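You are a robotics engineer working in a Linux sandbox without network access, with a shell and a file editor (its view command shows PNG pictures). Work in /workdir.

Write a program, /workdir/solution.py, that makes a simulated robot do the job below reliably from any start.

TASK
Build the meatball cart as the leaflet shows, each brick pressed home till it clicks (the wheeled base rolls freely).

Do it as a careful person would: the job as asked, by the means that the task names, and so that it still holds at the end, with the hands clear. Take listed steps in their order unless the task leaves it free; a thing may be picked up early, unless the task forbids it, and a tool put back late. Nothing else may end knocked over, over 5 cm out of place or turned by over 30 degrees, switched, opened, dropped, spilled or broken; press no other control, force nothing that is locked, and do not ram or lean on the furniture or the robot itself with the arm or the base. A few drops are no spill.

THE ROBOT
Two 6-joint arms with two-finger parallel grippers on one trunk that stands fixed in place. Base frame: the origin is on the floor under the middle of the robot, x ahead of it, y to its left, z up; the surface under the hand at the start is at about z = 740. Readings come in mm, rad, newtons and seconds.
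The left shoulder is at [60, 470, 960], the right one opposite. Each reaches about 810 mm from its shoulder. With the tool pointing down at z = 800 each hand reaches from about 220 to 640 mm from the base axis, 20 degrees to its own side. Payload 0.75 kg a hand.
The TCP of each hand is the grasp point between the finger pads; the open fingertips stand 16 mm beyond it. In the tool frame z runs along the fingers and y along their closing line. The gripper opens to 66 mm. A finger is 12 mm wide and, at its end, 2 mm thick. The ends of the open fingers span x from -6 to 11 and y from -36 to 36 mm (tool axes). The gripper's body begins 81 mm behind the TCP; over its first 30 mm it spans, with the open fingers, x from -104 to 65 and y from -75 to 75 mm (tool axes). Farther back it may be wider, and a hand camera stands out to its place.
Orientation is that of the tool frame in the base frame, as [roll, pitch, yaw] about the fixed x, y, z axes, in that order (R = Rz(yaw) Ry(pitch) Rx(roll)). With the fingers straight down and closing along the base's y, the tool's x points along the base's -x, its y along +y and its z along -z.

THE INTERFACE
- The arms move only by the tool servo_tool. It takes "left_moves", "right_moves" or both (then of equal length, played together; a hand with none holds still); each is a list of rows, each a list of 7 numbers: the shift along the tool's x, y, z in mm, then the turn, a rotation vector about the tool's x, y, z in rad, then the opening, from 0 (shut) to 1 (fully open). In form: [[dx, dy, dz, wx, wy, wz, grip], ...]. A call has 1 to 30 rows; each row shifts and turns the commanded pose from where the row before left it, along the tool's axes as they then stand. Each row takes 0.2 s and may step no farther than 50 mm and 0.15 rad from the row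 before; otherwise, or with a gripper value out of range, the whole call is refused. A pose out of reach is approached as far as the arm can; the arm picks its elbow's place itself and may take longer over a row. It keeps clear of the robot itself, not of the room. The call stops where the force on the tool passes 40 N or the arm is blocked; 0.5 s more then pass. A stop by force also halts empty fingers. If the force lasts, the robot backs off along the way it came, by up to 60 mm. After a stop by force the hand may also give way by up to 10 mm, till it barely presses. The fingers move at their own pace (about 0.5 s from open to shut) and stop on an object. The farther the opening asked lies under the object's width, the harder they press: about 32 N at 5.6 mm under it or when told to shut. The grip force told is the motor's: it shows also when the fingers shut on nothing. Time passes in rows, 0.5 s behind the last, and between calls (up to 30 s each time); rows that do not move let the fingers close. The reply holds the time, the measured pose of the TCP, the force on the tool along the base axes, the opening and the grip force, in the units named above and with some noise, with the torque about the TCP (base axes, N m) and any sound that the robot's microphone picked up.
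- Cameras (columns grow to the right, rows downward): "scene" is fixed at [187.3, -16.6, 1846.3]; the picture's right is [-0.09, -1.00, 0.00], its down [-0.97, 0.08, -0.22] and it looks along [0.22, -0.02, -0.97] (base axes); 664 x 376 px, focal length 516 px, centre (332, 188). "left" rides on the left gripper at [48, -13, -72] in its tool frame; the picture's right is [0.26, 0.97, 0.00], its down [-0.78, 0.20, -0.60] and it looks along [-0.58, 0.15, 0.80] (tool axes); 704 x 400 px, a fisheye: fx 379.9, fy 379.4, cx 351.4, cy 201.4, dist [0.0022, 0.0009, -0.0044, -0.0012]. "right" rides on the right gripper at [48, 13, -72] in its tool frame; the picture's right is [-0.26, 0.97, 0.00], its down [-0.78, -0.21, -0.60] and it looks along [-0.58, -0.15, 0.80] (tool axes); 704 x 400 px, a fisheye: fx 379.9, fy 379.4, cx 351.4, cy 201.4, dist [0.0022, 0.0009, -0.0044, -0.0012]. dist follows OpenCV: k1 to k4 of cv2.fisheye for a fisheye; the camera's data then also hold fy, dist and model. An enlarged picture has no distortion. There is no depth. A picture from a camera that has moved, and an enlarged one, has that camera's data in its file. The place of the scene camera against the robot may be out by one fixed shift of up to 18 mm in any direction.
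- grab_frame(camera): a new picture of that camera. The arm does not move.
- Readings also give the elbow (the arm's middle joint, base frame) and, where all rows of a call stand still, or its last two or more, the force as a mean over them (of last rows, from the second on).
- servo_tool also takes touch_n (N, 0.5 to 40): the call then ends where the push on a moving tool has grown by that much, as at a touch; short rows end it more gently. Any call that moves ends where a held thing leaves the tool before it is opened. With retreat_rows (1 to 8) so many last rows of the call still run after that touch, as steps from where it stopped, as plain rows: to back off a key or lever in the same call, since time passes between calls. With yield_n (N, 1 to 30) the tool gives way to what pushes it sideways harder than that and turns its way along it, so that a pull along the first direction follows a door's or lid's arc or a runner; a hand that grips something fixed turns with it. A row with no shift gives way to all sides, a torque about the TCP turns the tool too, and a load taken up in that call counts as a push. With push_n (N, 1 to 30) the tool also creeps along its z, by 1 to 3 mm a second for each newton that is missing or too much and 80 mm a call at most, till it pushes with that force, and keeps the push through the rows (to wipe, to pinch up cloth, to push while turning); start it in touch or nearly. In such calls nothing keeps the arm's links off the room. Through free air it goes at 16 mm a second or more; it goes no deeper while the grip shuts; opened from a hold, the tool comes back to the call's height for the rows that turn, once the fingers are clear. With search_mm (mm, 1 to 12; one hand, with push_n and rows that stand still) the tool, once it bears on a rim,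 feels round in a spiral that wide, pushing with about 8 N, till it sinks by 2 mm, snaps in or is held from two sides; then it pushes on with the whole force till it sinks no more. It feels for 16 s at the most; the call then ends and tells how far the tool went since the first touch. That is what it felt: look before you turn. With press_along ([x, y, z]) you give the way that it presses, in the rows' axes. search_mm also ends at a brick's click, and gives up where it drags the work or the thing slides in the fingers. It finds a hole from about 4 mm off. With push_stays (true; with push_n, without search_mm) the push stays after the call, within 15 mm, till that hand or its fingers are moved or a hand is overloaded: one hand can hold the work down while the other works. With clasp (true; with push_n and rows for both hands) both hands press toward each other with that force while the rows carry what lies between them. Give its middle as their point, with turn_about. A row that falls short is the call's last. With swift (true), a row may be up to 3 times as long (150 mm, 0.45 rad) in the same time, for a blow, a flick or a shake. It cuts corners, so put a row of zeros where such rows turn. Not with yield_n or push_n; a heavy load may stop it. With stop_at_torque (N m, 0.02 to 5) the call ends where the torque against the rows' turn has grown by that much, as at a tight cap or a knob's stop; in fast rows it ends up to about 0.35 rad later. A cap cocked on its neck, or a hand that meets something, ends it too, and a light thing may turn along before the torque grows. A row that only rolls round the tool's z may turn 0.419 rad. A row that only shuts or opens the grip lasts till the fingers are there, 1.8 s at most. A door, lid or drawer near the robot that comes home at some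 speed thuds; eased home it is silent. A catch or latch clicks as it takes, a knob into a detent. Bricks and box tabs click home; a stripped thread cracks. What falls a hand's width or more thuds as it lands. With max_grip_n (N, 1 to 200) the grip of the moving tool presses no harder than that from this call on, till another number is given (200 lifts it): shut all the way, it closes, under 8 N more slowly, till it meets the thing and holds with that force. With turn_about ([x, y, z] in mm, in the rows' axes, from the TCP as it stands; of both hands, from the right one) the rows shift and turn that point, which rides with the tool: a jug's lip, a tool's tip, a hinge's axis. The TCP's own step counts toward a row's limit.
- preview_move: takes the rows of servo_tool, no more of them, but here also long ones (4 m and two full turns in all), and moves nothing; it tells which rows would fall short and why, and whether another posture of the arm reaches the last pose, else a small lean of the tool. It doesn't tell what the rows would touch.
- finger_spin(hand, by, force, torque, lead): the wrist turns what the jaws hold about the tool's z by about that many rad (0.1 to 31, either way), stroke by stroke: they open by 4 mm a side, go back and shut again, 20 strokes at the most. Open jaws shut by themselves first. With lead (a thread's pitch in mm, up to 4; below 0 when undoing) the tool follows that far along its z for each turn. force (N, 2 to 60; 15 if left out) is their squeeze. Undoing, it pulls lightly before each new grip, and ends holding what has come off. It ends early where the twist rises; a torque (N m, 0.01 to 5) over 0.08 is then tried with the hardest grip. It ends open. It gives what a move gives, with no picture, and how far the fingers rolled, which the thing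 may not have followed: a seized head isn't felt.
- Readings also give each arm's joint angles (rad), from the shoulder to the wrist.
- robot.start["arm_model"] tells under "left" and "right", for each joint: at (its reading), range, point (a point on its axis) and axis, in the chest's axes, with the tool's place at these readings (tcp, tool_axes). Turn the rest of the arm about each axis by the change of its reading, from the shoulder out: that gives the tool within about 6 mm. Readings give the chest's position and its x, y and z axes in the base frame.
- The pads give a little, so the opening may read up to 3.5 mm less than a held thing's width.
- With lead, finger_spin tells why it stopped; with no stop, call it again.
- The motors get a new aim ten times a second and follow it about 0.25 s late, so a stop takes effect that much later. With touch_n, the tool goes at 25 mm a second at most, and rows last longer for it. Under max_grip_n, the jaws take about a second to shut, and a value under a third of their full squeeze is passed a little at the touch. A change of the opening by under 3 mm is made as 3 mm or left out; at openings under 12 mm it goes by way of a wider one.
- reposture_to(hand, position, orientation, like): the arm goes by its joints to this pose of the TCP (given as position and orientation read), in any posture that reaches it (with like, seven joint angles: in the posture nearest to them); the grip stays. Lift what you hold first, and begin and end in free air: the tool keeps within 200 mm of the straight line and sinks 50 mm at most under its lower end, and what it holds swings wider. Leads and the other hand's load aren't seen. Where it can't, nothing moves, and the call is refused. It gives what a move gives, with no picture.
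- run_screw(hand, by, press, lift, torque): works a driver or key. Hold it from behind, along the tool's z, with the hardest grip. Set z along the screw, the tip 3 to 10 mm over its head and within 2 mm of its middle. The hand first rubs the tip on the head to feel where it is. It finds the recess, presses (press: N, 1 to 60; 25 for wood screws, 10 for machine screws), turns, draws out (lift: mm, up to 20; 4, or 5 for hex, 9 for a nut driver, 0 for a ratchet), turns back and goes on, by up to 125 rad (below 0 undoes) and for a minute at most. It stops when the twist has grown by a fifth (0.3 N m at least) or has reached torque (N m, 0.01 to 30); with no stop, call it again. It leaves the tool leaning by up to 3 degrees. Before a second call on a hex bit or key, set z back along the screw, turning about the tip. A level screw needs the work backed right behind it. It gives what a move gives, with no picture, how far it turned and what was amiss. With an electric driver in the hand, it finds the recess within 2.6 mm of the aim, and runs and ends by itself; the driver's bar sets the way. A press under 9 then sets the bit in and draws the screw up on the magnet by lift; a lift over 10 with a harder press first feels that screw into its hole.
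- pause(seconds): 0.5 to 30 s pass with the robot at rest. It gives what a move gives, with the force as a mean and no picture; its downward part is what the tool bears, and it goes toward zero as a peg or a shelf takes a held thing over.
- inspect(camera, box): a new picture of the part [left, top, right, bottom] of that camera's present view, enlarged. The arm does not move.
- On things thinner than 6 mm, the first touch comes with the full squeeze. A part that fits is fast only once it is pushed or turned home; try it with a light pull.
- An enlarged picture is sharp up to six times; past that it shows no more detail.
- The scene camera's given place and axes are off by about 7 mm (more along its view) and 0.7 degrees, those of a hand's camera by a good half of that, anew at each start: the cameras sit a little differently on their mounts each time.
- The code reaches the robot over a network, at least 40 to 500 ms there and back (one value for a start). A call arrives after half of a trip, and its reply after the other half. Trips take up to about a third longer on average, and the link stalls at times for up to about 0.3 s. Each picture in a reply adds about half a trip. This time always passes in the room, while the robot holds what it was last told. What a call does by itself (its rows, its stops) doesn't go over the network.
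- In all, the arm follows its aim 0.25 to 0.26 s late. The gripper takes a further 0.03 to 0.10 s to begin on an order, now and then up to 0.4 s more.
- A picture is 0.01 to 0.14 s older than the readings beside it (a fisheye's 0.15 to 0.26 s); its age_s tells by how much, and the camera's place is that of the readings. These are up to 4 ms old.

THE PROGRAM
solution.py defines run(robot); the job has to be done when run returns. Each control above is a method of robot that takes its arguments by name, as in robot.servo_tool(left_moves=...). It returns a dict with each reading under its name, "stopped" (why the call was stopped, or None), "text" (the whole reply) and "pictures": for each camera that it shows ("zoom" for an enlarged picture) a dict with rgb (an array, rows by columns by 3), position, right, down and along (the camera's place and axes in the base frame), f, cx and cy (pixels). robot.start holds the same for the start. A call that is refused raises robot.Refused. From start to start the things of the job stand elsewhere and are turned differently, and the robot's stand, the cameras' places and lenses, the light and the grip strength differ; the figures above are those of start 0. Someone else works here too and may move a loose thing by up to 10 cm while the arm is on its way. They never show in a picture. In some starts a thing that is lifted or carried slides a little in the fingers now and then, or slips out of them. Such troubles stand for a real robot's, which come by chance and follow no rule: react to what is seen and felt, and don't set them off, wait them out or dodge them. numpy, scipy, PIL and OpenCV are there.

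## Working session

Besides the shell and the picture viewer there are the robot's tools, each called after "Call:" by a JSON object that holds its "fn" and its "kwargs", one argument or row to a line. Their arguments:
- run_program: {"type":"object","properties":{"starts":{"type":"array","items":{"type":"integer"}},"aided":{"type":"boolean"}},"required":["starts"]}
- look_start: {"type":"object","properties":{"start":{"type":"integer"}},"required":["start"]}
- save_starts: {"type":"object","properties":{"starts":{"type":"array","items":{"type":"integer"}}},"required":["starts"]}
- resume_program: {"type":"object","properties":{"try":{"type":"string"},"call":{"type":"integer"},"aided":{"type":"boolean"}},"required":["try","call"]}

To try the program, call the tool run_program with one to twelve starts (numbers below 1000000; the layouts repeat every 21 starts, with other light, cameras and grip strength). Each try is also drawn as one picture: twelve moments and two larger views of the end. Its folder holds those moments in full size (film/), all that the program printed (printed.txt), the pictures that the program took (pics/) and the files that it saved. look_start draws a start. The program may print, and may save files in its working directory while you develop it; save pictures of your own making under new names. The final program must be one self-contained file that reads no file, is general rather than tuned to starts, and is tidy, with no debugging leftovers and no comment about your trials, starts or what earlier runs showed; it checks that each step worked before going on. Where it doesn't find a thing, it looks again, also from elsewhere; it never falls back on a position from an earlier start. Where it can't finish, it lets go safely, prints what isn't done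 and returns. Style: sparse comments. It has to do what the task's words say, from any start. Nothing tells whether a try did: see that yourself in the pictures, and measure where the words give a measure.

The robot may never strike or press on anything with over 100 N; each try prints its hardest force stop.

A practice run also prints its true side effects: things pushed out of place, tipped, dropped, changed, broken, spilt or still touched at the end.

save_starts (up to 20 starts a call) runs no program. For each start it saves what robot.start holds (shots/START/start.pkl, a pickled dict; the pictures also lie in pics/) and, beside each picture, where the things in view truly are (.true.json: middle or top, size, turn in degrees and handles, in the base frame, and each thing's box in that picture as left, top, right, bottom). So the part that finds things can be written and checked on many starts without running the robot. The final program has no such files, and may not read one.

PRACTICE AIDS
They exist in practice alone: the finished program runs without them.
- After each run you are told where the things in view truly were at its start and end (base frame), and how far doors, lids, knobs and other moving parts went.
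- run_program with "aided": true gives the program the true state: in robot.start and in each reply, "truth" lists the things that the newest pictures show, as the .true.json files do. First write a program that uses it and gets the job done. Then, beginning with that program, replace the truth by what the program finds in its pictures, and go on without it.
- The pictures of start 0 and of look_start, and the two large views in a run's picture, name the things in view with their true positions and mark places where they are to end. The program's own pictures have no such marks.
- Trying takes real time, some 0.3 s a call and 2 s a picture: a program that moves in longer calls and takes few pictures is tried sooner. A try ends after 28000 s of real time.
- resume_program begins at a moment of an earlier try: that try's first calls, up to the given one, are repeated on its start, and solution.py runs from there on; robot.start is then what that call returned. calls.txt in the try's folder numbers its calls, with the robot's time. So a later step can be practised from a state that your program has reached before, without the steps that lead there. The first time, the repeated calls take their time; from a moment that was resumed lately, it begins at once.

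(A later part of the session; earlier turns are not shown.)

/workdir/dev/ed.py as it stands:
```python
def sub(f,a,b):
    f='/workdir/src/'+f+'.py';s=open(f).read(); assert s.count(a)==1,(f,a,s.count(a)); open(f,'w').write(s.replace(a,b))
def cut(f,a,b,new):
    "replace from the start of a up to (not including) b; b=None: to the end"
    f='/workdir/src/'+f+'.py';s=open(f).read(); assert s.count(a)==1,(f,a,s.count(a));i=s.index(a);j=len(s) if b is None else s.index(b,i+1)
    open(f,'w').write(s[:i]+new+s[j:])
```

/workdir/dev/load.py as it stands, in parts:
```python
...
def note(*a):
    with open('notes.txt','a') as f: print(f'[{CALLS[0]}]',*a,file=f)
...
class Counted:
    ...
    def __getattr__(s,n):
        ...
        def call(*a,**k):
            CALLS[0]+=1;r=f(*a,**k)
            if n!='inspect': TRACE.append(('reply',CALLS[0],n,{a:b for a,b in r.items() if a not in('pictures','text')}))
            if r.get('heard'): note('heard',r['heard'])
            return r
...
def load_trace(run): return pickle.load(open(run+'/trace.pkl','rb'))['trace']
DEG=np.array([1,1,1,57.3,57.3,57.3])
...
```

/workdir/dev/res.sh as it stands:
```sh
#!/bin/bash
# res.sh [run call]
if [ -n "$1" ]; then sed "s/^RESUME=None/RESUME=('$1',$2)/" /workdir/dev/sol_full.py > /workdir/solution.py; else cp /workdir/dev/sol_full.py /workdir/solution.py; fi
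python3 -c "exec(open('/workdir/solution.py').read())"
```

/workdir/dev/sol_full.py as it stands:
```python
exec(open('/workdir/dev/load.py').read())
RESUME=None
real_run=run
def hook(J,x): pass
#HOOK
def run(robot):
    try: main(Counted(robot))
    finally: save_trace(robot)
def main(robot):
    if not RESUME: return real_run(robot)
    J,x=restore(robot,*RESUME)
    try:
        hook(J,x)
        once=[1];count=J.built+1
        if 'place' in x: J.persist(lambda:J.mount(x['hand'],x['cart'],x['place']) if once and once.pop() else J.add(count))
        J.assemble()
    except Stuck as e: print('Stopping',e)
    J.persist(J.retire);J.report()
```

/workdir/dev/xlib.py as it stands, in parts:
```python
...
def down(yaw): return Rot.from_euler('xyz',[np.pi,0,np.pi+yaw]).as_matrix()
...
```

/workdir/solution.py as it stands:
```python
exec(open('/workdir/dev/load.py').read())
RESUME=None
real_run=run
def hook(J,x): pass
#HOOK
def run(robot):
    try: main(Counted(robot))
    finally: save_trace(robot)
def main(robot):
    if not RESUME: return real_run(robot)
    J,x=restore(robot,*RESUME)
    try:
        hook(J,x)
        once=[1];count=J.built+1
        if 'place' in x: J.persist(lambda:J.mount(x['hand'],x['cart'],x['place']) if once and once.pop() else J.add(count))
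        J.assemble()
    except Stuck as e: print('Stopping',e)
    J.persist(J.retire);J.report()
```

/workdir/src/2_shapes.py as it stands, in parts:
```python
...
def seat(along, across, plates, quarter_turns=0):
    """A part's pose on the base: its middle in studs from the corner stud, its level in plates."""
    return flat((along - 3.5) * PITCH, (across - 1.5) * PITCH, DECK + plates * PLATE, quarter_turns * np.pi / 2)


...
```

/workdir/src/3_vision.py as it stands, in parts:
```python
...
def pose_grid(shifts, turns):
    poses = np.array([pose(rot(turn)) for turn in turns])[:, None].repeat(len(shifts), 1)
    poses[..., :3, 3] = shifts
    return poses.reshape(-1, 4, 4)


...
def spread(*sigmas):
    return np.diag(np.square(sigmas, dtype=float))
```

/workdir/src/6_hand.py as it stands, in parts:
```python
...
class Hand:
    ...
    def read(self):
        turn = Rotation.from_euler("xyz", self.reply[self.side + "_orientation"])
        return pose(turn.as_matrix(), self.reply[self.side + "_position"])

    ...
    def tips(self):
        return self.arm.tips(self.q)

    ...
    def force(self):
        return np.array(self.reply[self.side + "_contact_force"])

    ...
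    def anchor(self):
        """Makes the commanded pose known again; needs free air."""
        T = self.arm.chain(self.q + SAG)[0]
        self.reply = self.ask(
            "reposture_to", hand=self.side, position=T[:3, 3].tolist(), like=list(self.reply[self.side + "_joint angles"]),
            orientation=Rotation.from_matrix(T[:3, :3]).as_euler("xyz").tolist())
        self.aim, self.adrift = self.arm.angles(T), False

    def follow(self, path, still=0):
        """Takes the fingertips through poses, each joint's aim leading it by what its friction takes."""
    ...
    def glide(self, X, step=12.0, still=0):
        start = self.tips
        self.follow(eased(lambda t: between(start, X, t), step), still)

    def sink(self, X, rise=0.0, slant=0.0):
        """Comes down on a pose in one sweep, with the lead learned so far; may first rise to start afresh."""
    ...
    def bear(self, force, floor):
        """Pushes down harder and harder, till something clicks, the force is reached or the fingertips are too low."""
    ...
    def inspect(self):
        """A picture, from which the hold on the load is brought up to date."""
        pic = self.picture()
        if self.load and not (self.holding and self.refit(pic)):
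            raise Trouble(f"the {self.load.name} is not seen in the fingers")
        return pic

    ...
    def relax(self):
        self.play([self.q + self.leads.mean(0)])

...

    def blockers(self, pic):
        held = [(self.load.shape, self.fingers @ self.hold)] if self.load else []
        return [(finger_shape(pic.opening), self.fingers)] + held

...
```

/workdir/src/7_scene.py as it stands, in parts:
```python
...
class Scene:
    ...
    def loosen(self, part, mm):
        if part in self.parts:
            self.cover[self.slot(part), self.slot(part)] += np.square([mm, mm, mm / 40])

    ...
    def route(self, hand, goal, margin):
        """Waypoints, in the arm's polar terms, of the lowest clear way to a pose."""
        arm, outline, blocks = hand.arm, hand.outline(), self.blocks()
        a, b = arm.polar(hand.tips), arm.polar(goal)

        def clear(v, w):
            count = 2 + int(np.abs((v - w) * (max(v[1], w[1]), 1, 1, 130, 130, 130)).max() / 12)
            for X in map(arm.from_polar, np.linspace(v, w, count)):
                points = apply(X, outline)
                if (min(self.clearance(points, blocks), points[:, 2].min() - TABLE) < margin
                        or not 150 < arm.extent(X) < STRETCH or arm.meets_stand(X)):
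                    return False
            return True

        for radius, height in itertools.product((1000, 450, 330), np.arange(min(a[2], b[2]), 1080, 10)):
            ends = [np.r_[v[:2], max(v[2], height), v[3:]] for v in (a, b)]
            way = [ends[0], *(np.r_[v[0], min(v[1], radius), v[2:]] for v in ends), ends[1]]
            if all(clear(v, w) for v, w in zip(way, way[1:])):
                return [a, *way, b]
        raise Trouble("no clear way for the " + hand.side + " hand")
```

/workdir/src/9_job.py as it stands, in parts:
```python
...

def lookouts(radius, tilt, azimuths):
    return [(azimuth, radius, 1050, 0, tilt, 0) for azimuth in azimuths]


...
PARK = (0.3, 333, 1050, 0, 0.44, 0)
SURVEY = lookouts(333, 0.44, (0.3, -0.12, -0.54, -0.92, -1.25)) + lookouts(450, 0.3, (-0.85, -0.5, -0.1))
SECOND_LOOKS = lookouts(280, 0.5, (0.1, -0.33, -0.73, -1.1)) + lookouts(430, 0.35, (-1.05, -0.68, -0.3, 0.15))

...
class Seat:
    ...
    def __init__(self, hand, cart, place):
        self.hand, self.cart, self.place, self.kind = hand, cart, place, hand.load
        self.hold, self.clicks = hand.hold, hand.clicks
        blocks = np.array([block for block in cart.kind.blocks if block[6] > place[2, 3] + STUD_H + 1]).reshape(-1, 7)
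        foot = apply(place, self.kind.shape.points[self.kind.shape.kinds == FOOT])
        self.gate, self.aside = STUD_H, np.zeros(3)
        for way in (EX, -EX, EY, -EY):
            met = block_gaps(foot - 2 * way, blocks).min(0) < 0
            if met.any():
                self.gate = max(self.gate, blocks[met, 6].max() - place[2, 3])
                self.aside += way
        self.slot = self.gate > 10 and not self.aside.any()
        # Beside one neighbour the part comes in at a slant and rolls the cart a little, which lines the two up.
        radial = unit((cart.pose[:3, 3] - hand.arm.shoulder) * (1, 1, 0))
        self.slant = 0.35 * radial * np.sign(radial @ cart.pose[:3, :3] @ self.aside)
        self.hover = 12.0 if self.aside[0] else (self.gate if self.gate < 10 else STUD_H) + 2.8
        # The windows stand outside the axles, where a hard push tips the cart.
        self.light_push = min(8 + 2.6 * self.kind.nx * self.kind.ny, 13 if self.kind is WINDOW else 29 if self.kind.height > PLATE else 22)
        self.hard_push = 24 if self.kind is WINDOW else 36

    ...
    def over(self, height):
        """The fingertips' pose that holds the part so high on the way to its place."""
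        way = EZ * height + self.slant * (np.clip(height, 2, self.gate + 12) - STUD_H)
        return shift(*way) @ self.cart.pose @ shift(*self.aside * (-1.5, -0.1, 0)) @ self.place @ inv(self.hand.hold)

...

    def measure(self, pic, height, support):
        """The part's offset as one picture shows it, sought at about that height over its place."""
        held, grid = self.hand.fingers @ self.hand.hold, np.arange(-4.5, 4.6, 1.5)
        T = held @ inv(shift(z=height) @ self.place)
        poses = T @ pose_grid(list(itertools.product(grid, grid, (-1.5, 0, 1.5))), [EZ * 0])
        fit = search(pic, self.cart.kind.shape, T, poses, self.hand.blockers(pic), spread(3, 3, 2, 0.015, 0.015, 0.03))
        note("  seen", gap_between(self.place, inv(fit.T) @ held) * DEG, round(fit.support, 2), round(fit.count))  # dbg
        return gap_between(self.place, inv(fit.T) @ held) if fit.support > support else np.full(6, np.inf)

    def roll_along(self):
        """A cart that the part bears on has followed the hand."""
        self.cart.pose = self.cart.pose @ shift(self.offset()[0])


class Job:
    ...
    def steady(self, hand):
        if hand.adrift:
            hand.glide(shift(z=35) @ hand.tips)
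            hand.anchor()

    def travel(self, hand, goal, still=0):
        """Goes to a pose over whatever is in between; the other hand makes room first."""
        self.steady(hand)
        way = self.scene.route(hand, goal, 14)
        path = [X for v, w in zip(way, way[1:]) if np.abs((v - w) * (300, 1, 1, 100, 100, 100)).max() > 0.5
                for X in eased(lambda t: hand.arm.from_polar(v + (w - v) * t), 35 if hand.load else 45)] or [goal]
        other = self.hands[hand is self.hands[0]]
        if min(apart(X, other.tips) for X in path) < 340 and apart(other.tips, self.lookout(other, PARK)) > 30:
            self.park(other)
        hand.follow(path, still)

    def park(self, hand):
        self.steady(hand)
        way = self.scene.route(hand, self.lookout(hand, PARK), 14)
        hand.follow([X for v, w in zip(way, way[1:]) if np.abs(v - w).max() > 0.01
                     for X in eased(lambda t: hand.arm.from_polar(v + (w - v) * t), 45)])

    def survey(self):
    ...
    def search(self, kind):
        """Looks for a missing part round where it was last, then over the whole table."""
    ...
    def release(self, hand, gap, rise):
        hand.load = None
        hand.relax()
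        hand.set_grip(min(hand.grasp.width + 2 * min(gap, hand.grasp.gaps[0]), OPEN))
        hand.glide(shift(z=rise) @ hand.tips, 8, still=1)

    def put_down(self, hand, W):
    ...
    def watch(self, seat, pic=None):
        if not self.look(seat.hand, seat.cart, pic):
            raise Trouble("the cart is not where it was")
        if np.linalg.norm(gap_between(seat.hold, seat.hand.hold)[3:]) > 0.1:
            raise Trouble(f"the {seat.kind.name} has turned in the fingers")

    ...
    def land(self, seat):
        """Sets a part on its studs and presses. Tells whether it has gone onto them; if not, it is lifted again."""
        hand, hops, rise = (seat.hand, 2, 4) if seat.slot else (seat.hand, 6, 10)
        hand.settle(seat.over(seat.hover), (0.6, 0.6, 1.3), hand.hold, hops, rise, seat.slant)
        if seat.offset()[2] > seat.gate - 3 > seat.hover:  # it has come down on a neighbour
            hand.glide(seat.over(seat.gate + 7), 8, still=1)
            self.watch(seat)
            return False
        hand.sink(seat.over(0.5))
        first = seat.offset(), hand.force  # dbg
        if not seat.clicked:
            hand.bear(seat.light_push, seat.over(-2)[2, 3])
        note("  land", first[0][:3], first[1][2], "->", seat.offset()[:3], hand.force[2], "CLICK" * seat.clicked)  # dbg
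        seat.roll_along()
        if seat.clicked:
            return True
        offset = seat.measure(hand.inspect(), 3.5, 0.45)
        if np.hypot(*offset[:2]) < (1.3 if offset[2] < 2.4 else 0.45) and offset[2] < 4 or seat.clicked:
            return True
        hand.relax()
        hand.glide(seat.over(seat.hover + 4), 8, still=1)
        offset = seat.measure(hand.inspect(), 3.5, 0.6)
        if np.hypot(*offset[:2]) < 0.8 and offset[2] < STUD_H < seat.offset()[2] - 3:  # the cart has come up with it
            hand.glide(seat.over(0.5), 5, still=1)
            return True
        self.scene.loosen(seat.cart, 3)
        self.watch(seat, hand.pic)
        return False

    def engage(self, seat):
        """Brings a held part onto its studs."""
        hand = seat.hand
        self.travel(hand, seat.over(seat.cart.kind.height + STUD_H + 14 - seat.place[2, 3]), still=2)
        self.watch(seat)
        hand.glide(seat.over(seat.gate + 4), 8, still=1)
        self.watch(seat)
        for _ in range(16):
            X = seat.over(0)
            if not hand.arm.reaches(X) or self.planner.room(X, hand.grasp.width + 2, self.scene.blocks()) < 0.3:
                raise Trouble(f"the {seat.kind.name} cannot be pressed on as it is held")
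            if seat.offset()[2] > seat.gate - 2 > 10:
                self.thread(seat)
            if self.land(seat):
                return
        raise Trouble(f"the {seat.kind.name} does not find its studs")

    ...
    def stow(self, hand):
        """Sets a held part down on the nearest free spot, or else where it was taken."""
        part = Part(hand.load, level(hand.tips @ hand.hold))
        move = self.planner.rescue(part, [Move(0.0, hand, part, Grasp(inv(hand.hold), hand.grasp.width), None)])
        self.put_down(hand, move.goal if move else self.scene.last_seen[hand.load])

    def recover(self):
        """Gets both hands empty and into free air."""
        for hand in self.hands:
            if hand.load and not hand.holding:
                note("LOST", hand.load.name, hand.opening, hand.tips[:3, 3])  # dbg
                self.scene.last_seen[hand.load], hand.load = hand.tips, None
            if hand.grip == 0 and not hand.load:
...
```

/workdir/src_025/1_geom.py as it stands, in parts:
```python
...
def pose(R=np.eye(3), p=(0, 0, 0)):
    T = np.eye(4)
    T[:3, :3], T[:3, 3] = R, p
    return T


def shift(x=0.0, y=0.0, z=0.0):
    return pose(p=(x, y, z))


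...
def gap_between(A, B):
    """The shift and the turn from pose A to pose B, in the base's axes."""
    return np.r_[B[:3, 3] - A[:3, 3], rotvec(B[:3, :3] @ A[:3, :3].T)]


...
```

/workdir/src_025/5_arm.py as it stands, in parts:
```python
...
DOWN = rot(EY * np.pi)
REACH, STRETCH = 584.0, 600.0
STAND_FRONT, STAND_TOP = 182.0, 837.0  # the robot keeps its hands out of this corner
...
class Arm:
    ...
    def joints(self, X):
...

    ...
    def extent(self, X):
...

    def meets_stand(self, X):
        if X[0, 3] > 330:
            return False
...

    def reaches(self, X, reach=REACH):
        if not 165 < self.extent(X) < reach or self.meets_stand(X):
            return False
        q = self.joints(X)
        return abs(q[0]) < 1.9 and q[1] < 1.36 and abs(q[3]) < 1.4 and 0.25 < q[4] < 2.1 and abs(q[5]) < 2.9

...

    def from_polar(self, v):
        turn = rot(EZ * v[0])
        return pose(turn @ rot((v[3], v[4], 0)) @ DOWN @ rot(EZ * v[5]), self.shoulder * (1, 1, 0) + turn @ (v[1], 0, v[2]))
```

```bash
cd /workdir && cat > /tmp/a.py <<'E'
exec(open('/workdir/dev/load.py').read())
TR=load_trace('/workdir/runs/027_start1')
for t in TR:
    if t[0]=='lead' and 585<t[1]<625: print(t[1],t[2],'q',t[3],'aim-q-lead',(t[6]-t[5])*1000,'miss',t[7][:3])
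E
python3 /tmp/a.py | sed -E 's/ +/ /g; s/\[ /[/g'; sed -n '598,608p' runs/027_start1/calls.txt | cut -c1-200; python3 -c "
import pickle
d=pickle.load(open('/workdir/shots/1/start.pkl','rb'));print(d['arm_model']['left']['range']);print(d['text'][:300])"
```

```text
592 left q [0.14 0.64 1.54 0.1 0.98 1.84] aim-q-lead [2.23 4.11 -8.04 8.48 -6.82 2.55] miss [3.57 3.1 0.24]
604 left q [0.13 0.64 1.53 0.1 0.97 1.84] aim-q-lead [7.53 10.33 -14.99 7.56 9.58 7.41] miss [1.47 4.92 -0.73]
606 left q [-0.14 0.56 1.86 0.08 0.75 -0.14] aim-q-lead [21.15 3.63 -2.93 16.29 10.47 32.8 ] miss [-0.63 10.08 -0.67]
608 left q [-0.13 0.63 1.87 0.09 0.68 -0.13] aim-q-lead [17.59 3.4 -3.33 9.73 1.39 18.62] miss [1.25 7.44 -0.65]
611 left q [-0.16 0.51 1.86 0.07 0.8 -0.17] aim-q-lead [13.4 7.33 1.53 3.02 0.78 22.73] miss [-1.31 5.44 -2.9 ]
613 left q [-0.17 0.5 1.88 0.09 0.77 -0.21] aim-q-lead [13.28 6.08 -5.04 4.96 5.63 19.99] miss [0.71 5.43 -1.11]
615 left q [-0.18 0.62 1.89 0.1 0.64 -0.22] aim-q-lead [18.85 1.85 -2.28 -4.82 2.38 24.48] miss [0.95 5.96 -0.28]
618 left q [-0.18 0.57 1.88 0.1 0.71 -0.21] aim-q-lead [14.14 4.24 1.13 -3.59 -6.76 20.36] miss [0.78 4.42 -1.76]
620 left q [0.13 0.57 1.55 0.1 1.02 1.83] aim-q-lead [10.74 8.73 -18.64 2.4 6.28 22.21] miss [3.72 5.66 1.08]
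622 left q [0.14 0.61 1.54 0.11 0.99 1.84] aim-q-lead [6.05 7.82 -11.36 1.77 6.79 9.49] miss [1.33 3.18 -0.49]
598 967.5 s servo_tool
599 968.7 s servo_tool
600 969.7 s servo_tool
601 970.6 s servo_tool
602 970.7 s inspect
603 971.6 s servo_tool
604 973.0 s servo_tool
605 973.1 s inspect
606 979.3 s servo_tool
607 979.3 s inspect
608 981.5 s servo_tool
[[-3.05433, 3.05433], [-1.81514, 1.22173], [0.0, 0.0], [0.03491, 3.10669], [-3.05433, 3.05433], [-1.8326, 2.19911], [-3.05433, 3.05433]]
time: 0.0
left_position: [429.5, 283.0, 1028.9]
left_orientation: [3.136, -0.014, 3.14]
left_contact_force: [-0.3, -0.7, 0.3]
left_wrist_torque: [-0.01, 0.06, 0.01]
left_opening: 66.1
left_grip_force: 0.0
left_joint angles: [0.468, 0.199, 0.0, 1.417, 0.002, 1.541, 0.464]
left_elbow: [165.1, 416.9, 1
```

```bash
cd /workdir && cat > dev/t36.py <<'E'
import sys,glob,re,collections
num=lambda s:[float(x) for x in re.findall(r'-?\d+\.?\d*',s)]
S=collections.defaultdict(lambda:[[],[]])
for pre in sys.argv[1:]:
  for f in sorted(glob.glob(f'/workdir/runs/{pre}*/notes.txt')):
    if '027_start10' in f: continue
    L=open(f).read().split('\n');name=None
    for i,l in enumerate(L):
        m=re.search('mount (.*) gate',l)
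        if m: name=m.group(1)[:12]
        if '  land' in l:
            nxt=next((x for x in L[i+1:] if re.search('  land|DONE|TROUBLE',x)),'')
            v=num(l[l.index('[',3):]);S[name]['DONE' in nxt].append(v[2])
for k,(bad,good) in S.items(): print(k.ljust(12),'in',' '.join(f'{z:.1f}' for z in sorted(good)),'| not',' '.join(f'{z:.1f}' for z in sorted(bad)[:14]))
E
python3 dev/t36.py 024 025 026 027
```

```text
orange 2x2 b in 2.5 3.1 3.2 3.2 3.3 3.4 | not 3.2
red 1x1 roun in 2.0 2.2 2.5 2.5 2.9 3.0 3.3 | not 2.8 3.1 3.6 3.8 3.8 3.9 4.9 5.0 5.0 5.1 5.1 5.2 5.2 5.2
brown 1x1 ro in 1.8 2.2 2.2 2.3 2.7 2.8 3.0 | not 2.7 2.8 3.2 3.5 3.6
window frame in 2.5 2.6 2.6 2.8 2.8 2.9 3.0 3.1 3.2 3.5 3.9 4.0 4.1 4.5 | not 
red 2x8 plat in 2.6 2.8 2.9 3.0 3.0 3.3 | not 3.9 4.0
white 2x2 br in 3.1 3.2 3.2 3.3 3.5 5.4 | not 4.4 4.5
red sloped b in 3.1 3.5 3.5 3.6 3.8 4.0 4.2 4.3 4.4 4.4 4.6 4.9 | not 
yellow round in 2.7 2.8 2.9 3.0 3.2 3.4 | not 
blue 2x4 bri in 2.6 2.8 3.0 3.1 3.1 3.1 3.1 3.1 3.1 3.2 3.3 3.3 3.4 3.4 3.6 4.0 4.0 4.1 4.4 4.7 4.7 | not 3.6 4.2 4.3 4.3 4.7 4.7 4.8 4.8 4.8 4.9 5.0 5.0
white 1x4 br in 3.0 3.1 3.1 3.2 3.3 3.4 3.4 3.5 | not 9.8 10.4 11.1
green round  in 2.1 2.4 2.5 2.5 3.0 3.0 3.0 3.1 | not 3.8 3.9
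yellow 3x4 p in 3.0 3.0 3.1 3.1 3.3 3.4 3.4 3.5 3.5 3.5 3.6 3.7 3.8 3.8 4.0 4.0 | not 3.8 3.9 3.9 4.0 4.0 4.1 4.1 4.1 4.1 4.2 4.3 4.3 4.5 4.5
grey round b in 2.7 2.8 3.1 3.1 3.2 3.2 5.5 | not 4.1 5.7 5.8 6.1 6.1 6.2
black 2x2 pl in 2.2 2.6 2.7 2.8 2.8 3.3 3.4 | not 3.5 3.7
white round  in 2.8 2.9 2.9 2.9 3.2 3.5 | not 3.0
```

```bash
cd /workdir && cat dev/ed.py && cat > /tmp/e.py <<'E'
exec(open('/workdir/dev/ed.py').read())
sub('5_arm','0.25 < q[4] < 2.1 and','0.25 < q[4] < WRIST_BEND and')
sub('5_arm','REACH, STRETCH = 584.0, 600.0','REACH, STRETCH, WRIST_BEND = 584.0, 600.0, 2.05')
sub('5_arm','''    def from_polar(self, v):
        turn = rot(EZ * v[0])
        return pose(turn @ rot((v[3], v[4], 0)) @ DOWN @ rot(EZ * v[5]), self.shoulder * (1, 1, 0) + turn @ (v[1], 0, v[2]))
''','''    def from_polar(self, v):
        turn = rot(EZ * v[0])
        return pose(turn @ rot((v[3], v[4], 0)) @ DOWN @ rot(EZ * v[5]), self.shoulder * (1, 1, 0) + turn @ (v[1], 0, v[2]))

    def at_ease(self, v):
        """A waypoint in polar terms, drawn in and tilted till neither elbow nor wrist is at its limit."""
        for _ in range(30):
            X = self.from_polar(v)
            change = np.array([0, -3 * (self.extent(X) > STRETCH - 4), 0, 0, 0.02 * (self.joints(X)[4] > WRIST_BEND), 0])
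            if not change.any():
                break
            v = v + change
        return v
''')
sub('7_scene','''                        or not 150 < arm.extent(X) < STRETCH or arm.meets_stand(X)):''','''                        or not 150 < arm.extent(X) < STRETCH or arm.joints(X)[4] > WRIST_BEND + 0.03 or arm.meets_stand(X)):''')
sub('7_scene','''            way = [ends[0], *(np.r_[v[0], min(v[1], radius), v[2:]] for v in ends), ends[1]]
''','''            way = [arm.at_ease(v) for v in (ends[0], *(np.r_[v[0], min(v[1], radius), v[2:]] for v in ends), ends[1])]
''')
sub('9_job','''def lookouts(radius, tilt, azimuths):
    return [(azimuth, radius, 1050, 0, tilt, 0) for azimuth in azimuths]''','''def lookouts(radius, height, tilt, azimuths):
    return [(azimuth, radius, height, 0, tilt, 0) for azimuth in azimuths]''')
sub('9_job','lookouts(333, 0.44,','lookouts(333, 1050, 0.44,')
sub('9_job','lookouts(450, 0.3,','lookouts(450, 1020, 0.28,')
sub('9_job','lookouts(280, 0.5,','lookouts(280, 1050, 0.5,')
sub('9_job','lookouts(430, 0.35,','lookouts(420, 1030, 0.33,')
sub('9_job','''        hand.follow(path, still)

    def park''','''        hand.follow(path, still)
        if np.linalg.norm((hand.tips - goal)[:3, 3]) > 7.5:  # the commanded pose is not what it is taken to be
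            hand.adrift = True
            self.steady(hand)
            hand.glide(goal, still=still)
            note("  anchored", gap_between(goal, hand.tips)[:3])  # dbg

    def park''')
sub('9_job','''            hand.glide(shift(z=35) @ hand.tips)
            hand.anchor()''','''            hand.glide(shift(z=35 * (hand.tips[2, 3] < TABLE + 230)) @ hand.tips)
            hand.anchor()''')
# landing
sub('6_hand','''    def blockers(self, pic):
        held''','''    def deepen(self, by):
        """Moves the hold along the camera's line of sight, where the picture of a small part tells little."""
        ray = self.hold[:3, 3] - inv(self.fingers)[:3, 3]
        change = shift(*ray * (by, 0, by) / ray[2])
        self.hold, self.gripped = change @ self.hold, change @ self.gripped

    def blockers(self, pic):
        held''')
sub('9_job','''        self.hold, self.clicks = hand.hold, hand.clicks
''','''        self.hold, self.clicks = hand.hold, hand.clicks
        self.misses, self.bias = [], np.zeros(3)
''')
sub('9_job','''        self.hover = 12.0 if self.aside[0] else (self.gate if self.gate < 10 else STUD_H) + 2.8
''','''        self.sill = self.gate if self.gate < 10 else STUD_H  # the height at which it may first touch something
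        self.hover = 12.0 if self.aside[0] else self.sill + (2.8 if self.kind.nx > 1 else 3.8)
''')
sub('9_job','''        self.light_push = min(8 + 2.6 * self.kind.nx * self.kind.ny, 13 if''','''        self.light_push = min(max(16, 8 + 2.6 * self.kind.nx * self.kind.ny), 13 if''')
sub('9_job','''shift(*self.aside * (-1.5, -0.1, 0)) @ self.place''','''shift(*self.bias - self.aside * (1.5, 0.1, 0)) @ self.place''')
cut('9_job','    def measure(self, pic, height, support):','    def roll_along','''    def measure(self, pic):
        """The offset of a part that touches the cart, as one picture shows it."""
        held, grid = self.hand.fingers @ self.hand.hold, np.arange(-4.5, 4.6, 1.5)
        T = held @ inv(shift(z=3) @ self.place)
        poses = T @ pose_grid(list(itertools.product(grid, grid, grid[1:-1])), [EZ * 0])
        fit = search(pic, self.cart.kind.shape, T, poses, self.hand.blockers(pic), spread(3, 3, 2, 0.05, 0.05, 0.03), 4)
        note("  seen", gap_between(self.place, inv(fit.T) @ held) * DEG, round(fit.support, 2), round(fit.count))  # dbg
        return gap_between(self.place, inv(fit.T) @ held) if fit.support > 0.5 else np.full(6, np.inf)

    def learn(self, offset):
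        """Aims the next landing against what the earlier ones were off by."""
        if np.hypot(*offset[:2]) < 4:
            self.misses.append(((offset[:3] - self.bias) * (1, 1, 0)).clip(-1.8, 1.8))
            self.bias = -np.sum(self.misses[-4:], 0) / (len(self.misses[-4:]) + 1)

''')
cut('9_job','        hand.sink(seat.over(0.5))\n        first','    def engage','''        hand.sink(seat.over(seat.sill - 3.7))
        first = seat.offset(), hand.force  # dbg
        on_sill = seat.offset()[2] > seat.sill - 1.2 > STUD_H  # a push would turn it in the fingers
        if not (seat.clicked or on_sill):
            hand.bear(seat.light_push, seat.over(-2)[2, 3])
        note("  land", first[0][:3], first[1][2], "->", seat.offset()[:3], hand.force[2], "CLICK" * seat.clicked)  # dbg
        seat.roll_along()
        if seat.clicked:
            return True
        offset = seat.measure(hand.inspect())
        if seat.kind.nx == 1 and abs(offset[2] - STUD_H) < 2.2:
            hand.deepen(offset[2] - STUD_H)
            offset = seat.measure(hand.pic)
        if np.hypot(*offset[:2]) < (1.3 if offset[2] < 2.4 else 0.45) and offset[2] < 4 or self.lift_off(seat):
            return True
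        seat.learn(offset)
        self.scene.loosen(seat.cart, 3)
        self.watch(seat, hand.pic)
        return False

    def lift_off(self, seat):
        """Lifts a part off the studs. Tells if it is on them after all; the cart, which came up too, is then set down."""
        hand = seat.hand
        hand.relax()
        if seat.clicked:
            return True
        hand.glide(seat.over(max(seat.hover + 4, 13)), 8, still=1)
        offset = seat.measure(hand.inspect())
        if np.hypot(*offset[:2]) < 1.5 and offset[2] < STUD_H + 1 < seat.offset()[2] - 4:
            note("  CAME UP")  # dbg
            hand.glide(seat.over(0.5), 5, still=1)
            return True
        return False

''')
sub('9_job','''            if not seat.clicked:
                raise
        self.press''','''            if not (seat.clicked or hand.holding and seat.offset()[2] < STUD_H + 3 and self.lift_off(seat)):
                raise
        self.press''')
sub('9_job','''        self.put_down(hand, move.goal if move else self.scene.last_seen[hand.load])
''','''        try:
            self.put_down(hand, move.goal if move else self.scene.last_seen[hand.load])
        except Trouble:
            if hand.load and hand.reply["stopped"]:  # it has come down on something, and is left there
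                self.scene.last_seen[hand.load] = hand.tips
                self.release(hand, 3.5, 40)
            raise
''')
E
python3 /tmp/e.py && cat > /tmp/a.py <<'E'
exec(open('/workdir/dev/load.py').read())
d=pickle.load(open('/workdir/shots/1/start.pkl','rb'))
arm=Arm(d['arm_model']['left'],np.array(d['chest position']))
for p in (PARK,SURVEY[-1],SECOND_LOOKS[0],SECOND_LOOKS[-1]): X=arm.from_polar(np.array(p));print(p,arm.joints(X),arm.extent(X))
E
python3 /tmp/a.py
```

```text
def sub(f,a,b):
    f='/workdir/src/'+f+'.py';s=open(f).read(); assert s.count(a)==1,(f,a,s.count(a)); open(f,'w').write(s.replace(a,b))
def cut(f,a,b,new):
    "replace from the start of a up to (not including) b; b=None: to the end"
    f='/workdir/src/'+f+'.py';s=open(f).read(); assert s.count(a)==1,(f,a,s.count(a));i=s.index(a);j=len(s) if b is None else s.index(b,i+1)
    open(f,'w').write(s[:i]+new+s[j:])
(0.3, 333, 1050, 0, 0.44, 0) [ 0.3   0.43  1.12 -0.    2.03 -0.  ] 512.9046026869538
(-0.1, 450, 1020, 0, 0.28, 0) [-0.1   0.79  0.61  0.    2.02  0.  ] 577.8206151737863
(0.1, 280, 1050, 0, 0.5, 0) [0.1  0.29 1.34 0.   2.01 0.  ] 475.11284725568515
(0.15, 420, 1030, 0, 0.33, 0) [0.15 0.7  0.75 0.   2.02 0.  ] 563.3892688847759
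```

```bash
cd /workdir && cat > dev/build.py <<'E'
import glob,re,ast,builtins
src=''.join(open(f).read() for f in sorted(glob.glob('/workdir/src/*.py')))
src=''.join(l for l in src.splitlines(True) if not l.rstrip().endswith('# dbg'))
assert not re.search(r'\b(note|trace|checkpoint)\(|DEG|dbg',src)
tree=ast.parse(src);g={};exec(compile(src,'s','exec'),g)
names={n.id for n in ast.walk(tree) if isinstance(n,ast.Name) and isinstance(n.ctx,ast.Load)}
bound={n.id for n in ast.walk(tree) if isinstance(n,ast.Name) and isinstance(n.ctx,ast.Store)}|{a.arg for a in ast.walk(tree) if isinstance(a,ast.arg)}|{n.name for n in ast.walk(tree) if isinstance(n,(ast.FunctionDef,ast.ExceptHandler))}
print('undefined:',names-set(g)-bound-set(dir(builtins)))
attrs={n.attr for n in ast.walk(tree) if isinstance(n,ast.Attribute)}
print('unused:',[n.name for n in ast.walk(tree) if isinstance(n,ast.FunctionDef) and n.name not in names|attrs and not n.name.startswith('__')],[k for k in g if k not in names and not k.startswith('__')])
open('/workdir/solution.py','w').write(src);print(len(src.splitlines()),'lines, longest',max(map(len,src.splitlines())))
E
python3 - <<'E'
s=open('/workdir/dev/load.py').read()
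s=s.replace("            CALLS[0]+=1;r=f(*a,**k)\n","            if CALLS[0]>1500: raise KeyError('budget')\n            CALLS[0]+=1;r=f(*a,**k)\n")
open('/workdir/dev/load.py','w').write(s)
E
python3 dev/build.py && dev/res.sh
```

```text
Traceback (most recent call last):
  File "/workdir/dev/build.py", line 4, in <module>
    assert not re.search(r'\b(note|trace|checkpoint)\(|DEG|dbg',src)
           ^^^^^^^^^^^^^^^^^^^^^^^^^^^^^^^^^^^^^^^^^^^^^^^^^^^^^^^^^
AssertionError
```

```bash
cd /workdir && grep -n -E '\b(note|trace|checkpoint)\(|DEG|dbg' src/*.py | grep -v '# dbg$'
```

```text
src/7_scene.py:103:        return np.sqrt(np.trace(H @ self.cover @ H.T))
```

```bash
cd /workdir && sed -i 's/\\b(note|trace|checkpoint)/(?<![.\\w])(note|trace|checkpoint)/' dev/build.py && python3 dev/build.py && dev/res.sh
```

```text
undefined: set()
unused: [] []
2225 lines, longest 148
```

Call:
{"fn": "run_program", "kwargs": {
  "starts": [1,6,7,9,10,11]
}}

```text
start 1: the program ran to its end; ended at 407 s after 218 calls; force stops 0; side effects: none; picture: runs/028_start1/film.png
truly, at the start (base frame, mm): dark grey wheeled base middle [601.0, 329.0, 758.0], turned -19.0 degrees; blue two-by-four brick middle [315.0, -101.0, 752.0], turned -17.0 degrees; blue two-by-four brick middle [516.0, 132.0, 752.0], turned -12.0 degrees; white one-by-four brick middle [452.0, 263.0, 752.0], turned -81.0 degrees; light green round brick middle [577.0, -321.0, 752.0], turned -140.0 degrees; yellow three-by-four building plate middle [592.0, -124.0, 745.0], turned -170.0 degrees; yellow three-by-four building plate middle [401.0, 383.0, 745.0], turned -33.0 degrees; grey round brick middle [388.0, -103.0, 752.0], turned -41.0 degrees; black two-by-two building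 plate middle [336.0, 1.0, 745.0], turned 113.0 degrees; orange two-by-two brick middle [399.0, 178.0, 752.0], turned 100.0 degrees; white round brick middle [541.0, 54.0, 752.0], turned -11.0 degrees; red round brick middle [270.0, 380.0, 752.0], turned 67.0 degrees; brown round brick middle [483.0, 0.0, 752.0], turned -16.0 degrees; white one-by-four window frame middle [462.0, 520.0, 761.0], turned -78.0 degrees; white one-by-four window frame middle [285.0, -233.0, 761.0], turned 57.0 degrees; red two-by-eight building plate middle [388.0, -412.0, 745.0], turned -180.0 degrees
truly, at the end (base frame, mm): dark grey wheeled base middle [438.0, 584.0, 758.0], turned -7.0 degrees; blue two-by-four brick middle [486.0, 578.0, 784.0], turned 83.0 degrees; blue two-by-four brick middle [390.0, 590.0, 784.0], turned 83.0 degrees; white one-by-four brick middle [435.0, 560.0, 784.0], turned -7.0 degrees; light green round brick middle [280.0, 64.0, 752.0], turned -90.0 degrees; yellow three-by-four building plate middle [592.0, -124.0, 745.0], turned -170.0 degrees; yellow three-by-four building plate middle [401.0, 383.0, 745.0], turned -33.0 degrees; grey round brick middle [388.0, -103.0, 752.0], turned -41.0 degrees; black two-by-two building plate middle [336.0, 1.0, 745.0], turned 113.0 degrees; orange two-by-two brick middle [399.0, 178.0, 752.0], turned 100.0 degrees; white round brick middle [541.0, 54.0, 752.0], turned -11.0 degrees; red round brick middle [270.0, 380.0, 752.0], turned 67.0 degrees; brown round brick middle [483.0, 0.0, 752.0], turned -16.0 degrees; white one-by-four window frame middle [579.0, 454.0, 761.0], turned 0.0 degrees; white one-by-four window frame middle [285.0, -233.0, 761.0], turned 57.0 degrees; red two-by-eight building plate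 middle [388.0, -412.0, 745.0], turned -180.0 degrees
Stopping: no clear way for the right hand.
Not done: the hands are not clear, as no clear way for the right hand.
Not done: the green round brick of step 3.
Not done: the yellow 3x4 plate of step 4.
Not done: the yellow 3x4 plate of step 4.
Not done: the grey round brick of step 5.
Not done: the black 2x2 plate of step 5.
Not done: the white round brick of step 6.
Not done: the orange 2x2 brick of step 6.
Not done: the red 1x1 round brick of step 7.
Not done: the brown 1x1 round brick of step 7.
Not done: the window frame of step 8.
Not done: the window frame of step 8.
Not done: the red 2x8 plate of step 9.
Not done: the white 2x2 brick of step 10.
Not done: the red sloped brick of step 10.
Not done: the red sloped brick of step 10.
Not done: the yellow round brick of step 11.

start 6: the program ran to its end; ended at 772 s after 403 calls; force stops 0; side effects: gerobak is still touched; picture: runs/028_start6/film.png
truly, at the start (base frame, mm): dark grey wheeled base middle [682.0, 161.0, 758.0], turned -76.0 degrees; blue two-by-four brick middle [632.0, -543.0, 752.0], turned -91.0 degrees; blue two-by-four brick middle [637.0, 37.0, 752.0], turned -124.0 degrees; white one-by-four brick middle [559.0, 66.0, 752.0], turned -121.0 degrees; light green round brick middle [589.0, -421.0, 752.0], turned 22.0 degrees; yellow three-by-four building plate middle [424.0, -624.0, 745.0], turned -90.0 degrees; yellow three-by-four building plate middle [486.0, -40.0, 745.0], turned 34.0 degrees; grey round brick middle [455.0, -364.0, 752.0], turned -118.0 degrees; black two-by-two building plate middle [519.0, -338.0, 745.0], turned 7.0 degrees; orange two-by-two brick middle [402.0, 280.0, 752.0],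 turned 83.0 degrees; white round brick middle [387.0, -99.0, 752.0], turned -161.0 degrees; red round brick middle [489.0, -153.0, 752.0], turned 126.0 degrees; brown round brick middle [553.0, 9.0, 752.0], turned -158.0 degrees; white one-by-four window frame middle [428.0, 389.0, 761.0], turned 59.0 degrees; white one-by-four window frame middle [434.0, -195.0, 761.0], turned -176.0 degrees; red two-by-eight building plate middle [572.0, -236.0, 745.0], turned 19.0 degrees
truly, at the end (base frame, mm): dark grey wheeled base middle [472.0, 385.0, 758.0], turned -169.0 degrees; blue two-by-four brick middle [519.0, 394.0, 784.0], turned -79.0 degrees; blue two-by-four brick middle [425.0, 375.0, 784.0], turned -79.0 degrees; white one-by-four brick middle [467.0, 408.0, 784.0], turned 11.0 degrees; light green round brick middle [475.0, 369.0, 784.0], turned 102.0 degrees; yellow three-by-four building plate middle [433.0, 377.0, 797.0], turned 101.0 degrees; yellow three-by-four building plate middle [511.0, 392.0, 796.0], turned 101.0 degrees; grey round brick middle [457.0, -364.0, 814.0], turned -118.0 degrees; black two-by-two building plate middle [519.0, -338.0, 745.0], turned 7.0 degrees; orange two-by-two brick middle [402.0, 280.0, 752.0], turned 83.0 degrees; white round brick middle [387.0, -99.0, 752.0], turned -161.0 degrees; red round brick middle [489.0, -153.0, 752.0], turned 126.0 degrees; brown round brick middle [553.0, 9.0, 752.0], turned -158.0 degrees; white one-by-four window frame middle [440.0, 132.0, 761.0], turned -30.0 degrees; white one-by-four window frame middle [434.0, -195.0, 761.0], turned -176.0 degrees; red two-by-eight building plate middle [572.0, -236.0, 745.0], turned 19.0 degrees
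Stopping: no clear way for the left hand.
Not done: the hands are not clear, as no clear way for the left hand.
Not done: the grey round brick of step 5.
Not done: the black 2x2 plate of step 5.
Not done: the white round brick of step 6.
Not done: the orange 2x2 brick of step 6.
Not done: the red 1x1 round brick of step 7.
Not done: the brown 1x1 round brick of step 7.
Not done: the window frame of step 8.
Not done: the window frame of step 8.
Not done: the red 2x8 plate of step 9.
Not done: the white 2x2 brick of step 10.
Not done: the red sloped brick of step 10.
Not done: the red sloped brick of step 10.
Not done: the yellow round brick of step 11.

start 7: the program ran to its end; ended at 1258 s after 758 calls; force stops 0; side effects: none; picture: runs/028_start7/film.png
truly, at the start (base frame, mm): dark grey wheeled base middle [581.0, 93.0, 758.0], turned -95.0 degrees; blue two-by-four brick middle [527.0, -166.0, 752.0], turned -105.0 degrees; blue two-by-four brick middle [527.0, 482.0, 752.0], turned -161.0 degrees; white one-by-four brick middle [425.0, 249.0, 752.0], turned -37.0 degrees; light green round brick middle [479.0, 23.0, 752.0], turned -139.0 degrees; yellow three-by-four building plate middle [428.0, -423.0, 745.0], turned 169.0 degrees; yellow three-by-four building plate middle [305.0, 176.0, 745.0], turned -33.0 degrees; grey round brick middle [425.0, -111.0, 752.0], turned 26.0 degrees; black two-by-two building plate middle [378.0, -243.0, 745.0], turned 141.0 degrees; orange two-by-two brick middle [285.0, -62.0, 752.0], turned 126.0 degrees; white round brick middle [405.0, 109.0, 752.0], turned 63.0 degrees; red round brick middle [366.0, 7.0, 752.0], turned -80.0 degrees; brown round brick middle [432.0, -30.0, 752.0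], turned 73.0 degrees; white one-by-four window frame middle [315.0, 441.0, 761.0], turned 112.0 degrees; white one-by-four window frame middle [338.0, -52.0, 761.0], turned -78.0 degrees; red two-by-eight building plate middle [573.0, -477.0, 745.0], turned 82.0 degrees
truly, at the end (base frame, mm): dark grey wheeled base middle [403.0, 259.0, 758.0], turned 171.0 degrees; blue two-by-four brick middle [450.0, 251.0, 784.0], turned -99.0 degrees; blue two-by-four brick middle [355.0, 266.0, 784.0], turned -99.0 degrees; white one-by-four brick middle [399.0, 235.0, 784.0], turned -9.0 degrees; light green round brick middle [405.0, 275.0, 784.0], turned 81.0 degrees; yellow three-by-four building plate middle [442.0, 252.0, 796.0], turned 81.0 degrees; yellow three-by-four building plate middle [363.0, 265.0, 796.0], turned -99.0 degrees; grey round brick middle [405.0, 275.0, 803.0], turned 81.0 degrees; black two-by-two building plate middle [405.0, 275.0, 816.0], turned 81.0 degrees; orange two-by-two brick middle [371.0, 264.0, 809.0], turned 171.0 degrees; white round brick middle [432.0, 238.0, 809.0], turned 81.0 degrees; red round brick middle [375.0, 239.0, 809.0], turned 107.0 degrees; brown round brick middle [430.0, 279.0, 809.0], turned 125.0 degrees; white one-by-four window frame middle [347.0, 268.0, 819.0], turned 81.0 degrees; white one-by-four window frame middle [458.0, 250.0, 819.0], turned -99.0 degrees; red two-by-eight building plate middle [402.0, 259.0, 841.0], turned -9.0 degrees
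The cart is built, and every part has clicked.

start 9: the program ran to its end; ended at 1630 s after 957 calls; force stops 1, the hardest at 47 N; side effects: none; picture: runs/028_start9/film.png
truly, at the start (base frame, mm): dark grey wheeled base middle [562.0, 401.0, 758.0], turned -78.0 degrees; blue two-by-four brick middle [409.0, -99.0, 752.0], turned -7.0 degrees; blue two-by-four brick middle [285.0, 200.0, 752.0], turned -165.0 degrees; white one-by-four brick middle [437.0, 564.0, 752.0], turned 148.0 degrees; light green round brick middle [429.0, -377.0, 752.0], turned 68.0 degrees; yellow three-by-four building plate middle [285.0, -22.0, 745.0], turned 91.0 degrees; yellow three-by-four building plate middle [341.0, 396.0, 745.0], turned -48.0 degrees; grey round brick middle [304.0, -279.0, 752.0], turned 131.0 degrees; black two-by-two building plate middle [350.0, 48.0, 745.0], turned 85.0 degrees; orange two-by-two brick middle [507.0, -15.0, 752.0], turned 158.0 degrees; white round brick middle [297.0, -379.0, 752.0], turned 27.0 degrees; red round brick middle [321.0, 261.0, 752.0], turned 48.0 degrees; brown round brick middle [224.0, -75.0, 752.0], turned -160.0 degrees; white one-by-four window frame middle [330.0, 128.0, 761.0], turned -143.0 degrees; white one-by-four window frame middle [458.0, 102.0, 761.0], turned -46.0 degrees; red two-by-eight building plate middle [462.0, -214.0, 745.0], turned -35.0 degrees
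truly, at the end (base frame, mm): dark grey wheeled base middle [565.0, 390.0, 758.0], turned -68.0 degrees; blue two-by-four brick middle [582.0, 346.0, 784.0], turned -158.0 degrees; blue two-by-four brick middle [547.0, 435.0, 784.0], turned 22.0 degrees; white one-by-four brick middle [542.0, 382.0, 784.0], turned 112.0 degrees; yellow three-by-four building plate middle [579.0, 353.0, 796.0], turned -158.0 degrees; yellow three-by-four building plate middle [550.0, 428.0, 796.0], turned -158.0 degrees; black two-by-two building plate middle [580.0, 396.0, 816.0], turned 22.0 degrees; orange two-by-two brick middle [553.0, 420.0, 809.0], turned 112.0 degrees; white round brick middle [562.0, 355.0, 809.0], turned 112.0 degrees; red round brick middle [534.0, 404.0, 809.0], turned -67.0 degrees; white one-by-four window frame middle [544.0, 442.0, 819.0], turned 22.0 degrees; white one-by-four window frame middle [585.0, 338.0, 819.0], turned 22.0 degrees; red two-by-eight building plate middle [565.0, 390.0, 841.0], turned 112.0 degrees; red two-by-three sloped brick middle [550.0, 428.0, 854.0], turned 112.0 degrees; red two-by-three sloped brick middle [580.0, 353.0, 854.0], turned -68.0 degrees; white two-by-two brick middle [565.0, 390.0, 854.0], turned -158.0 degrees
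Stopping: no clear way for the left hand.
Not done: the hands are not clear, as no clear way for the left hand.
Not done: the red sloped brick of step 10.
Not done: the yellow round brick of step 11.

start 10: the program ran to its end; ended at 1428 s after 830 calls; force stops 0; side effects: none; picture: runs/028_start10/film.png
truly, at the start (base frame, mm): dark grey wheeled base middle [547.0, 187.0, 758.0], turned 141.0 degrees; blue two-by-four brick middle [586.0, 2.0, 752.0], turned 134.0 degrees; blue two-by-four brick middle [368.0, -15.0, 752.0], turned -164.0 degrees; white one-by-four brick middle [323.0, 67.0, 752.0], turned 70.0 degrees; light green round brick middle [545.0, -199.0, 752.0], turned -42.0 degrees; yellow three-by-four building plate middle [652.0, -310.0, 745.0], turned 150.0 degrees; yellow three-by-four building plate middle [546.0, 317.0, 745.0], turned -157.0 degrees; grey round brick middle [482.0, -369.0, 752.0], turned -78.0 degrees; black two-by-two building plate middle [388.0, -296.0, 745.0], turned 107.0 degrees; orange two-by-two brick middle [412.0, 340.0, 752.0], turned -74.0 degrees; white round brick middle [385.0, -446.0, 752.0], turned 118.0 degrees; red round brick middle [325.0, 307.0, 752.0], turned -88.0 degrees; white one-by-four window frame middle [349.0, 177.0, 761.0], turned -82.0 degrees; white one-by-four window frame middle [544.0, -111.0, 761.0], turned 48.0 degrees; red two-by-eight building plate middle [436.0, -579.0, 745.0], turned 112.0 degrees; red two-by-three sloped brick middle [438.0, -110.0, 752.0], turned -147.0 degrees
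truly, at the end (base frame, mm): dark grey wheeled base middle [424.0, 392.0, 758.0], turned 144.0 degrees; blue two-by-four brick middle [463.0, 363.0, 784.0], turned 54.0 degrees; blue two-by-four brick middle [386.0, 420.0, 784.0], turned 54.0 degrees; white one-by-four brick middle [410.0, 372.0, 784.0], turned 144.0 degrees; yellow three-by-four building plate middle [456.0, 368.0, 797.0], turned 54.0 degrees; yellow three-by-four building plate middle [392.0, 415.0, 797.0], turned 54.0 degrees; grey round brick middle [434.0, 405.0, 803.0], turned -36.0 degrees; black two-by-two building plate middle [434.0, 405.0, 816.0], turned -36.0 degrees; orange two-by-two brick middle [398.0, 411.0, 809.0], turned -126.0 degrees; white round brick middle [441.0, 360.0, 809.0], turned -36.0 degrees; red round brick middle [391.0, 387.0, 809.0], turned 174.0 degrees; white one-by-four window frame middle [379.0, 425.0, 819.0], turned 54.0 degrees; white one-by-four window frame middle [469.0, 359.0, 819.0], turned 54.0 degrees; red two-by-eight building plate middle [424.0, 392.0, 841.0], turned 144.0 degrees; red two-by-three sloped brick middle [456.0, 368.0, 854.0], turned -36.0 degrees; red two-by-three sloped brick middle [392.0, 415.0, 854.0], turned 144.0 degrees
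The cart is built, and every part has clicked.

start 11: the program ran to its end; ended at 1570 s after 895 calls; force stops 0; side effects: none; picture: runs/028_start11/film.png
truly, at the start (base frame, mm): dark grey wheeled base middle [674.0, 346.0, 758.0], turned -120.0 degrees; blue two-by-four brick middle [544.0, -243.0, 752.0], turned -4.0 degrees; blue two-by-four brick middle [448.0, -5.0, 752.0], turned -23.0 degrees; white one-by-four brick middle [325.0, 124.0, 752.0], turned -104.0 degrees; light green round brick middle [498.0, -167.0, 752.0], turned -111.0 degrees; yellow three-by-four building plate middle [400.0, -294.0, 745.0], turned 13.0 degrees; yellow three-by-four building plate middle [377.0, 309.0, 745.0], turned 100.0 degrees; grey round brick middle [406.0, -178.0, 752.0], turned 39.0 degrees; black two-by-two building plate middle [529.0, -353.0, 745.0], turned 14.0 degrees; orange two-by-two brick middle [551.0, 454.0, 752.0], turned 122.0 degrees; white round brick middle [344.0, 41.0, 752.0], turned -110.0 degrees; red round brick middle [643.0, 141.0, 752.0], turned -22.0 degrees; brown round brick middle [444.0, 59.0, 752.0], turned -178.0 degrees; white one-by-four window frame middle [408.0, 513.0, 761.0], turned 61.0 degrees; white one-by-four window frame middle [446.0, -66.0, 761.0], turned 176.0 degrees; red two-by-eight building plate middle [626.0, -64.0, 745.0], turned -138.0 degrees
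truly, at the end (base frame, mm): dark grey wheeled base middle [461.0, 514.0, 758.0], turned -8.0 degrees; blue two-by-four brick middle [413.0, 521.0, 784.0], turned -98.0 degrees; blue two-by-four brick middle [508.0, 508.0, 784.0], turned -98.0 degrees; white one-by-four brick middle [464.0, 538.0, 784.0], turned -8.0 degrees; light green round brick middle [459.0, 499.0, 784.0], turned -8.0 degrees; yellow three-by-four building plate middle [421.0, 520.0, 796.0], turned 82.0 degrees; yellow three-by-four building plate middle [500.0, 509.0, 797.0], turned -98.0 degrees; grey round brick middle [459.0, 499.0, 803.0], turned -8.0 degrees; black two-by-two building plate middle [459.0, 499.0, 816.0], turned -8.0 degrees; orange two-by-two brick middle [493.0, 510.0, 809.0], turned 82.0 degrees; white round brick middle [431.0, 535.0, 809.0], turned -98.0 degrees; red round brick middle [488.0, 535.0, 809.0], turned 101.0 degrees; brown round brick middle [434.0, 494.0, 809.0], turned -159.0 degrees; white one-by-four window frame middle [516.0, 506.0, 819.0], turned 82.0 degrees; white one-by-four window frame middle [405.0, 522.0, 819.0], turned 82.0 degrees; red two-by-eight building plate middle [461.0, 514.0, 841.0], turned -8.0 degrees
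The cart is built, and every part has clicked.
```

```bash
cd /workdir && for r in 1 6 9; do echo "== $r"; grep -v -E "held|found|  look|  at " runs/028_start$r/notes.txt | uniq -f1 | tail -n 9 | sed -E 's/ +/ /g; s/\[ /[/g; s/([0-9]\.[0-9])[0-9]+/\1/g' | cut -c1-150; done; grep -c anchored runs/028*/notes.txt
```

```text
== 1
[198] TROUBLE no clear way for the right hand
[198] pick green round brick left [281. 61.] cost 24 tilt 0.1 off 0 z 9.7 open 45.6 
[198] TROUBLE no clear way for the right hand
[198] pick green round brick left [281. 61.] cost 27 tilt -0.0 off 0 z 6.2 open 45.6 
[198] TROUBLE no clear way for the right hand
[198] pick green round brick left [281. 61.] cost 28 tilt -0.0 off 0 z 6.2 open 45.6 
[198] TROUBLE no clear way for the right hand
[198] pick green round brick left [281. 61.] cost 28 tilt -0.0 off 0 z 6.2 open 45.6 
[198] TROUBLE no clear way for the right hand
== 6
[403] TROUBLE no clear way for the left hand
[403] put grey round brick [480. 40.] 0.0
[403] TROUBLE no clear way for the left hand
[403] put grey round brick [480. 40.] 0.0
[403] TROUBLE no clear way for the left hand
[403] put grey round brick [480. 40.] 0.0
[403] TROUBLE no clear way for the left hand
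[403] put grey round brick [480. 40.] 0.0
[403] TROUBLE no clear way for the left hand
== 9
[833] seen [1.7 -0.2 1.0 0.2 -0.2 -0.0] 0.5 85
[833] weak 0.2 1.0 36
[833] TROUBLE the cart is not where it was
[833] put red sloped brick [570. 370.] 0.0
[834] heard click
[837] TROUBLE stopped in row 23 (left hand): the force on the tool passed its limit at 47 N (the readings are from after the stop); the commanded pose
[841] weak 0.0 0.4 81
[841] gone: cart [471. 550.] 841
[873] TROUBLE no clear way for the left hand
runs/028_start1/notes.txt:0
runs/028_start10/notes.txt:2
runs/028_start11/notes.txt:1
runs/028_start6/notes.txt:0
runs/028_start7/notes.txt:0
runs/028_start9/notes.txt:5
```

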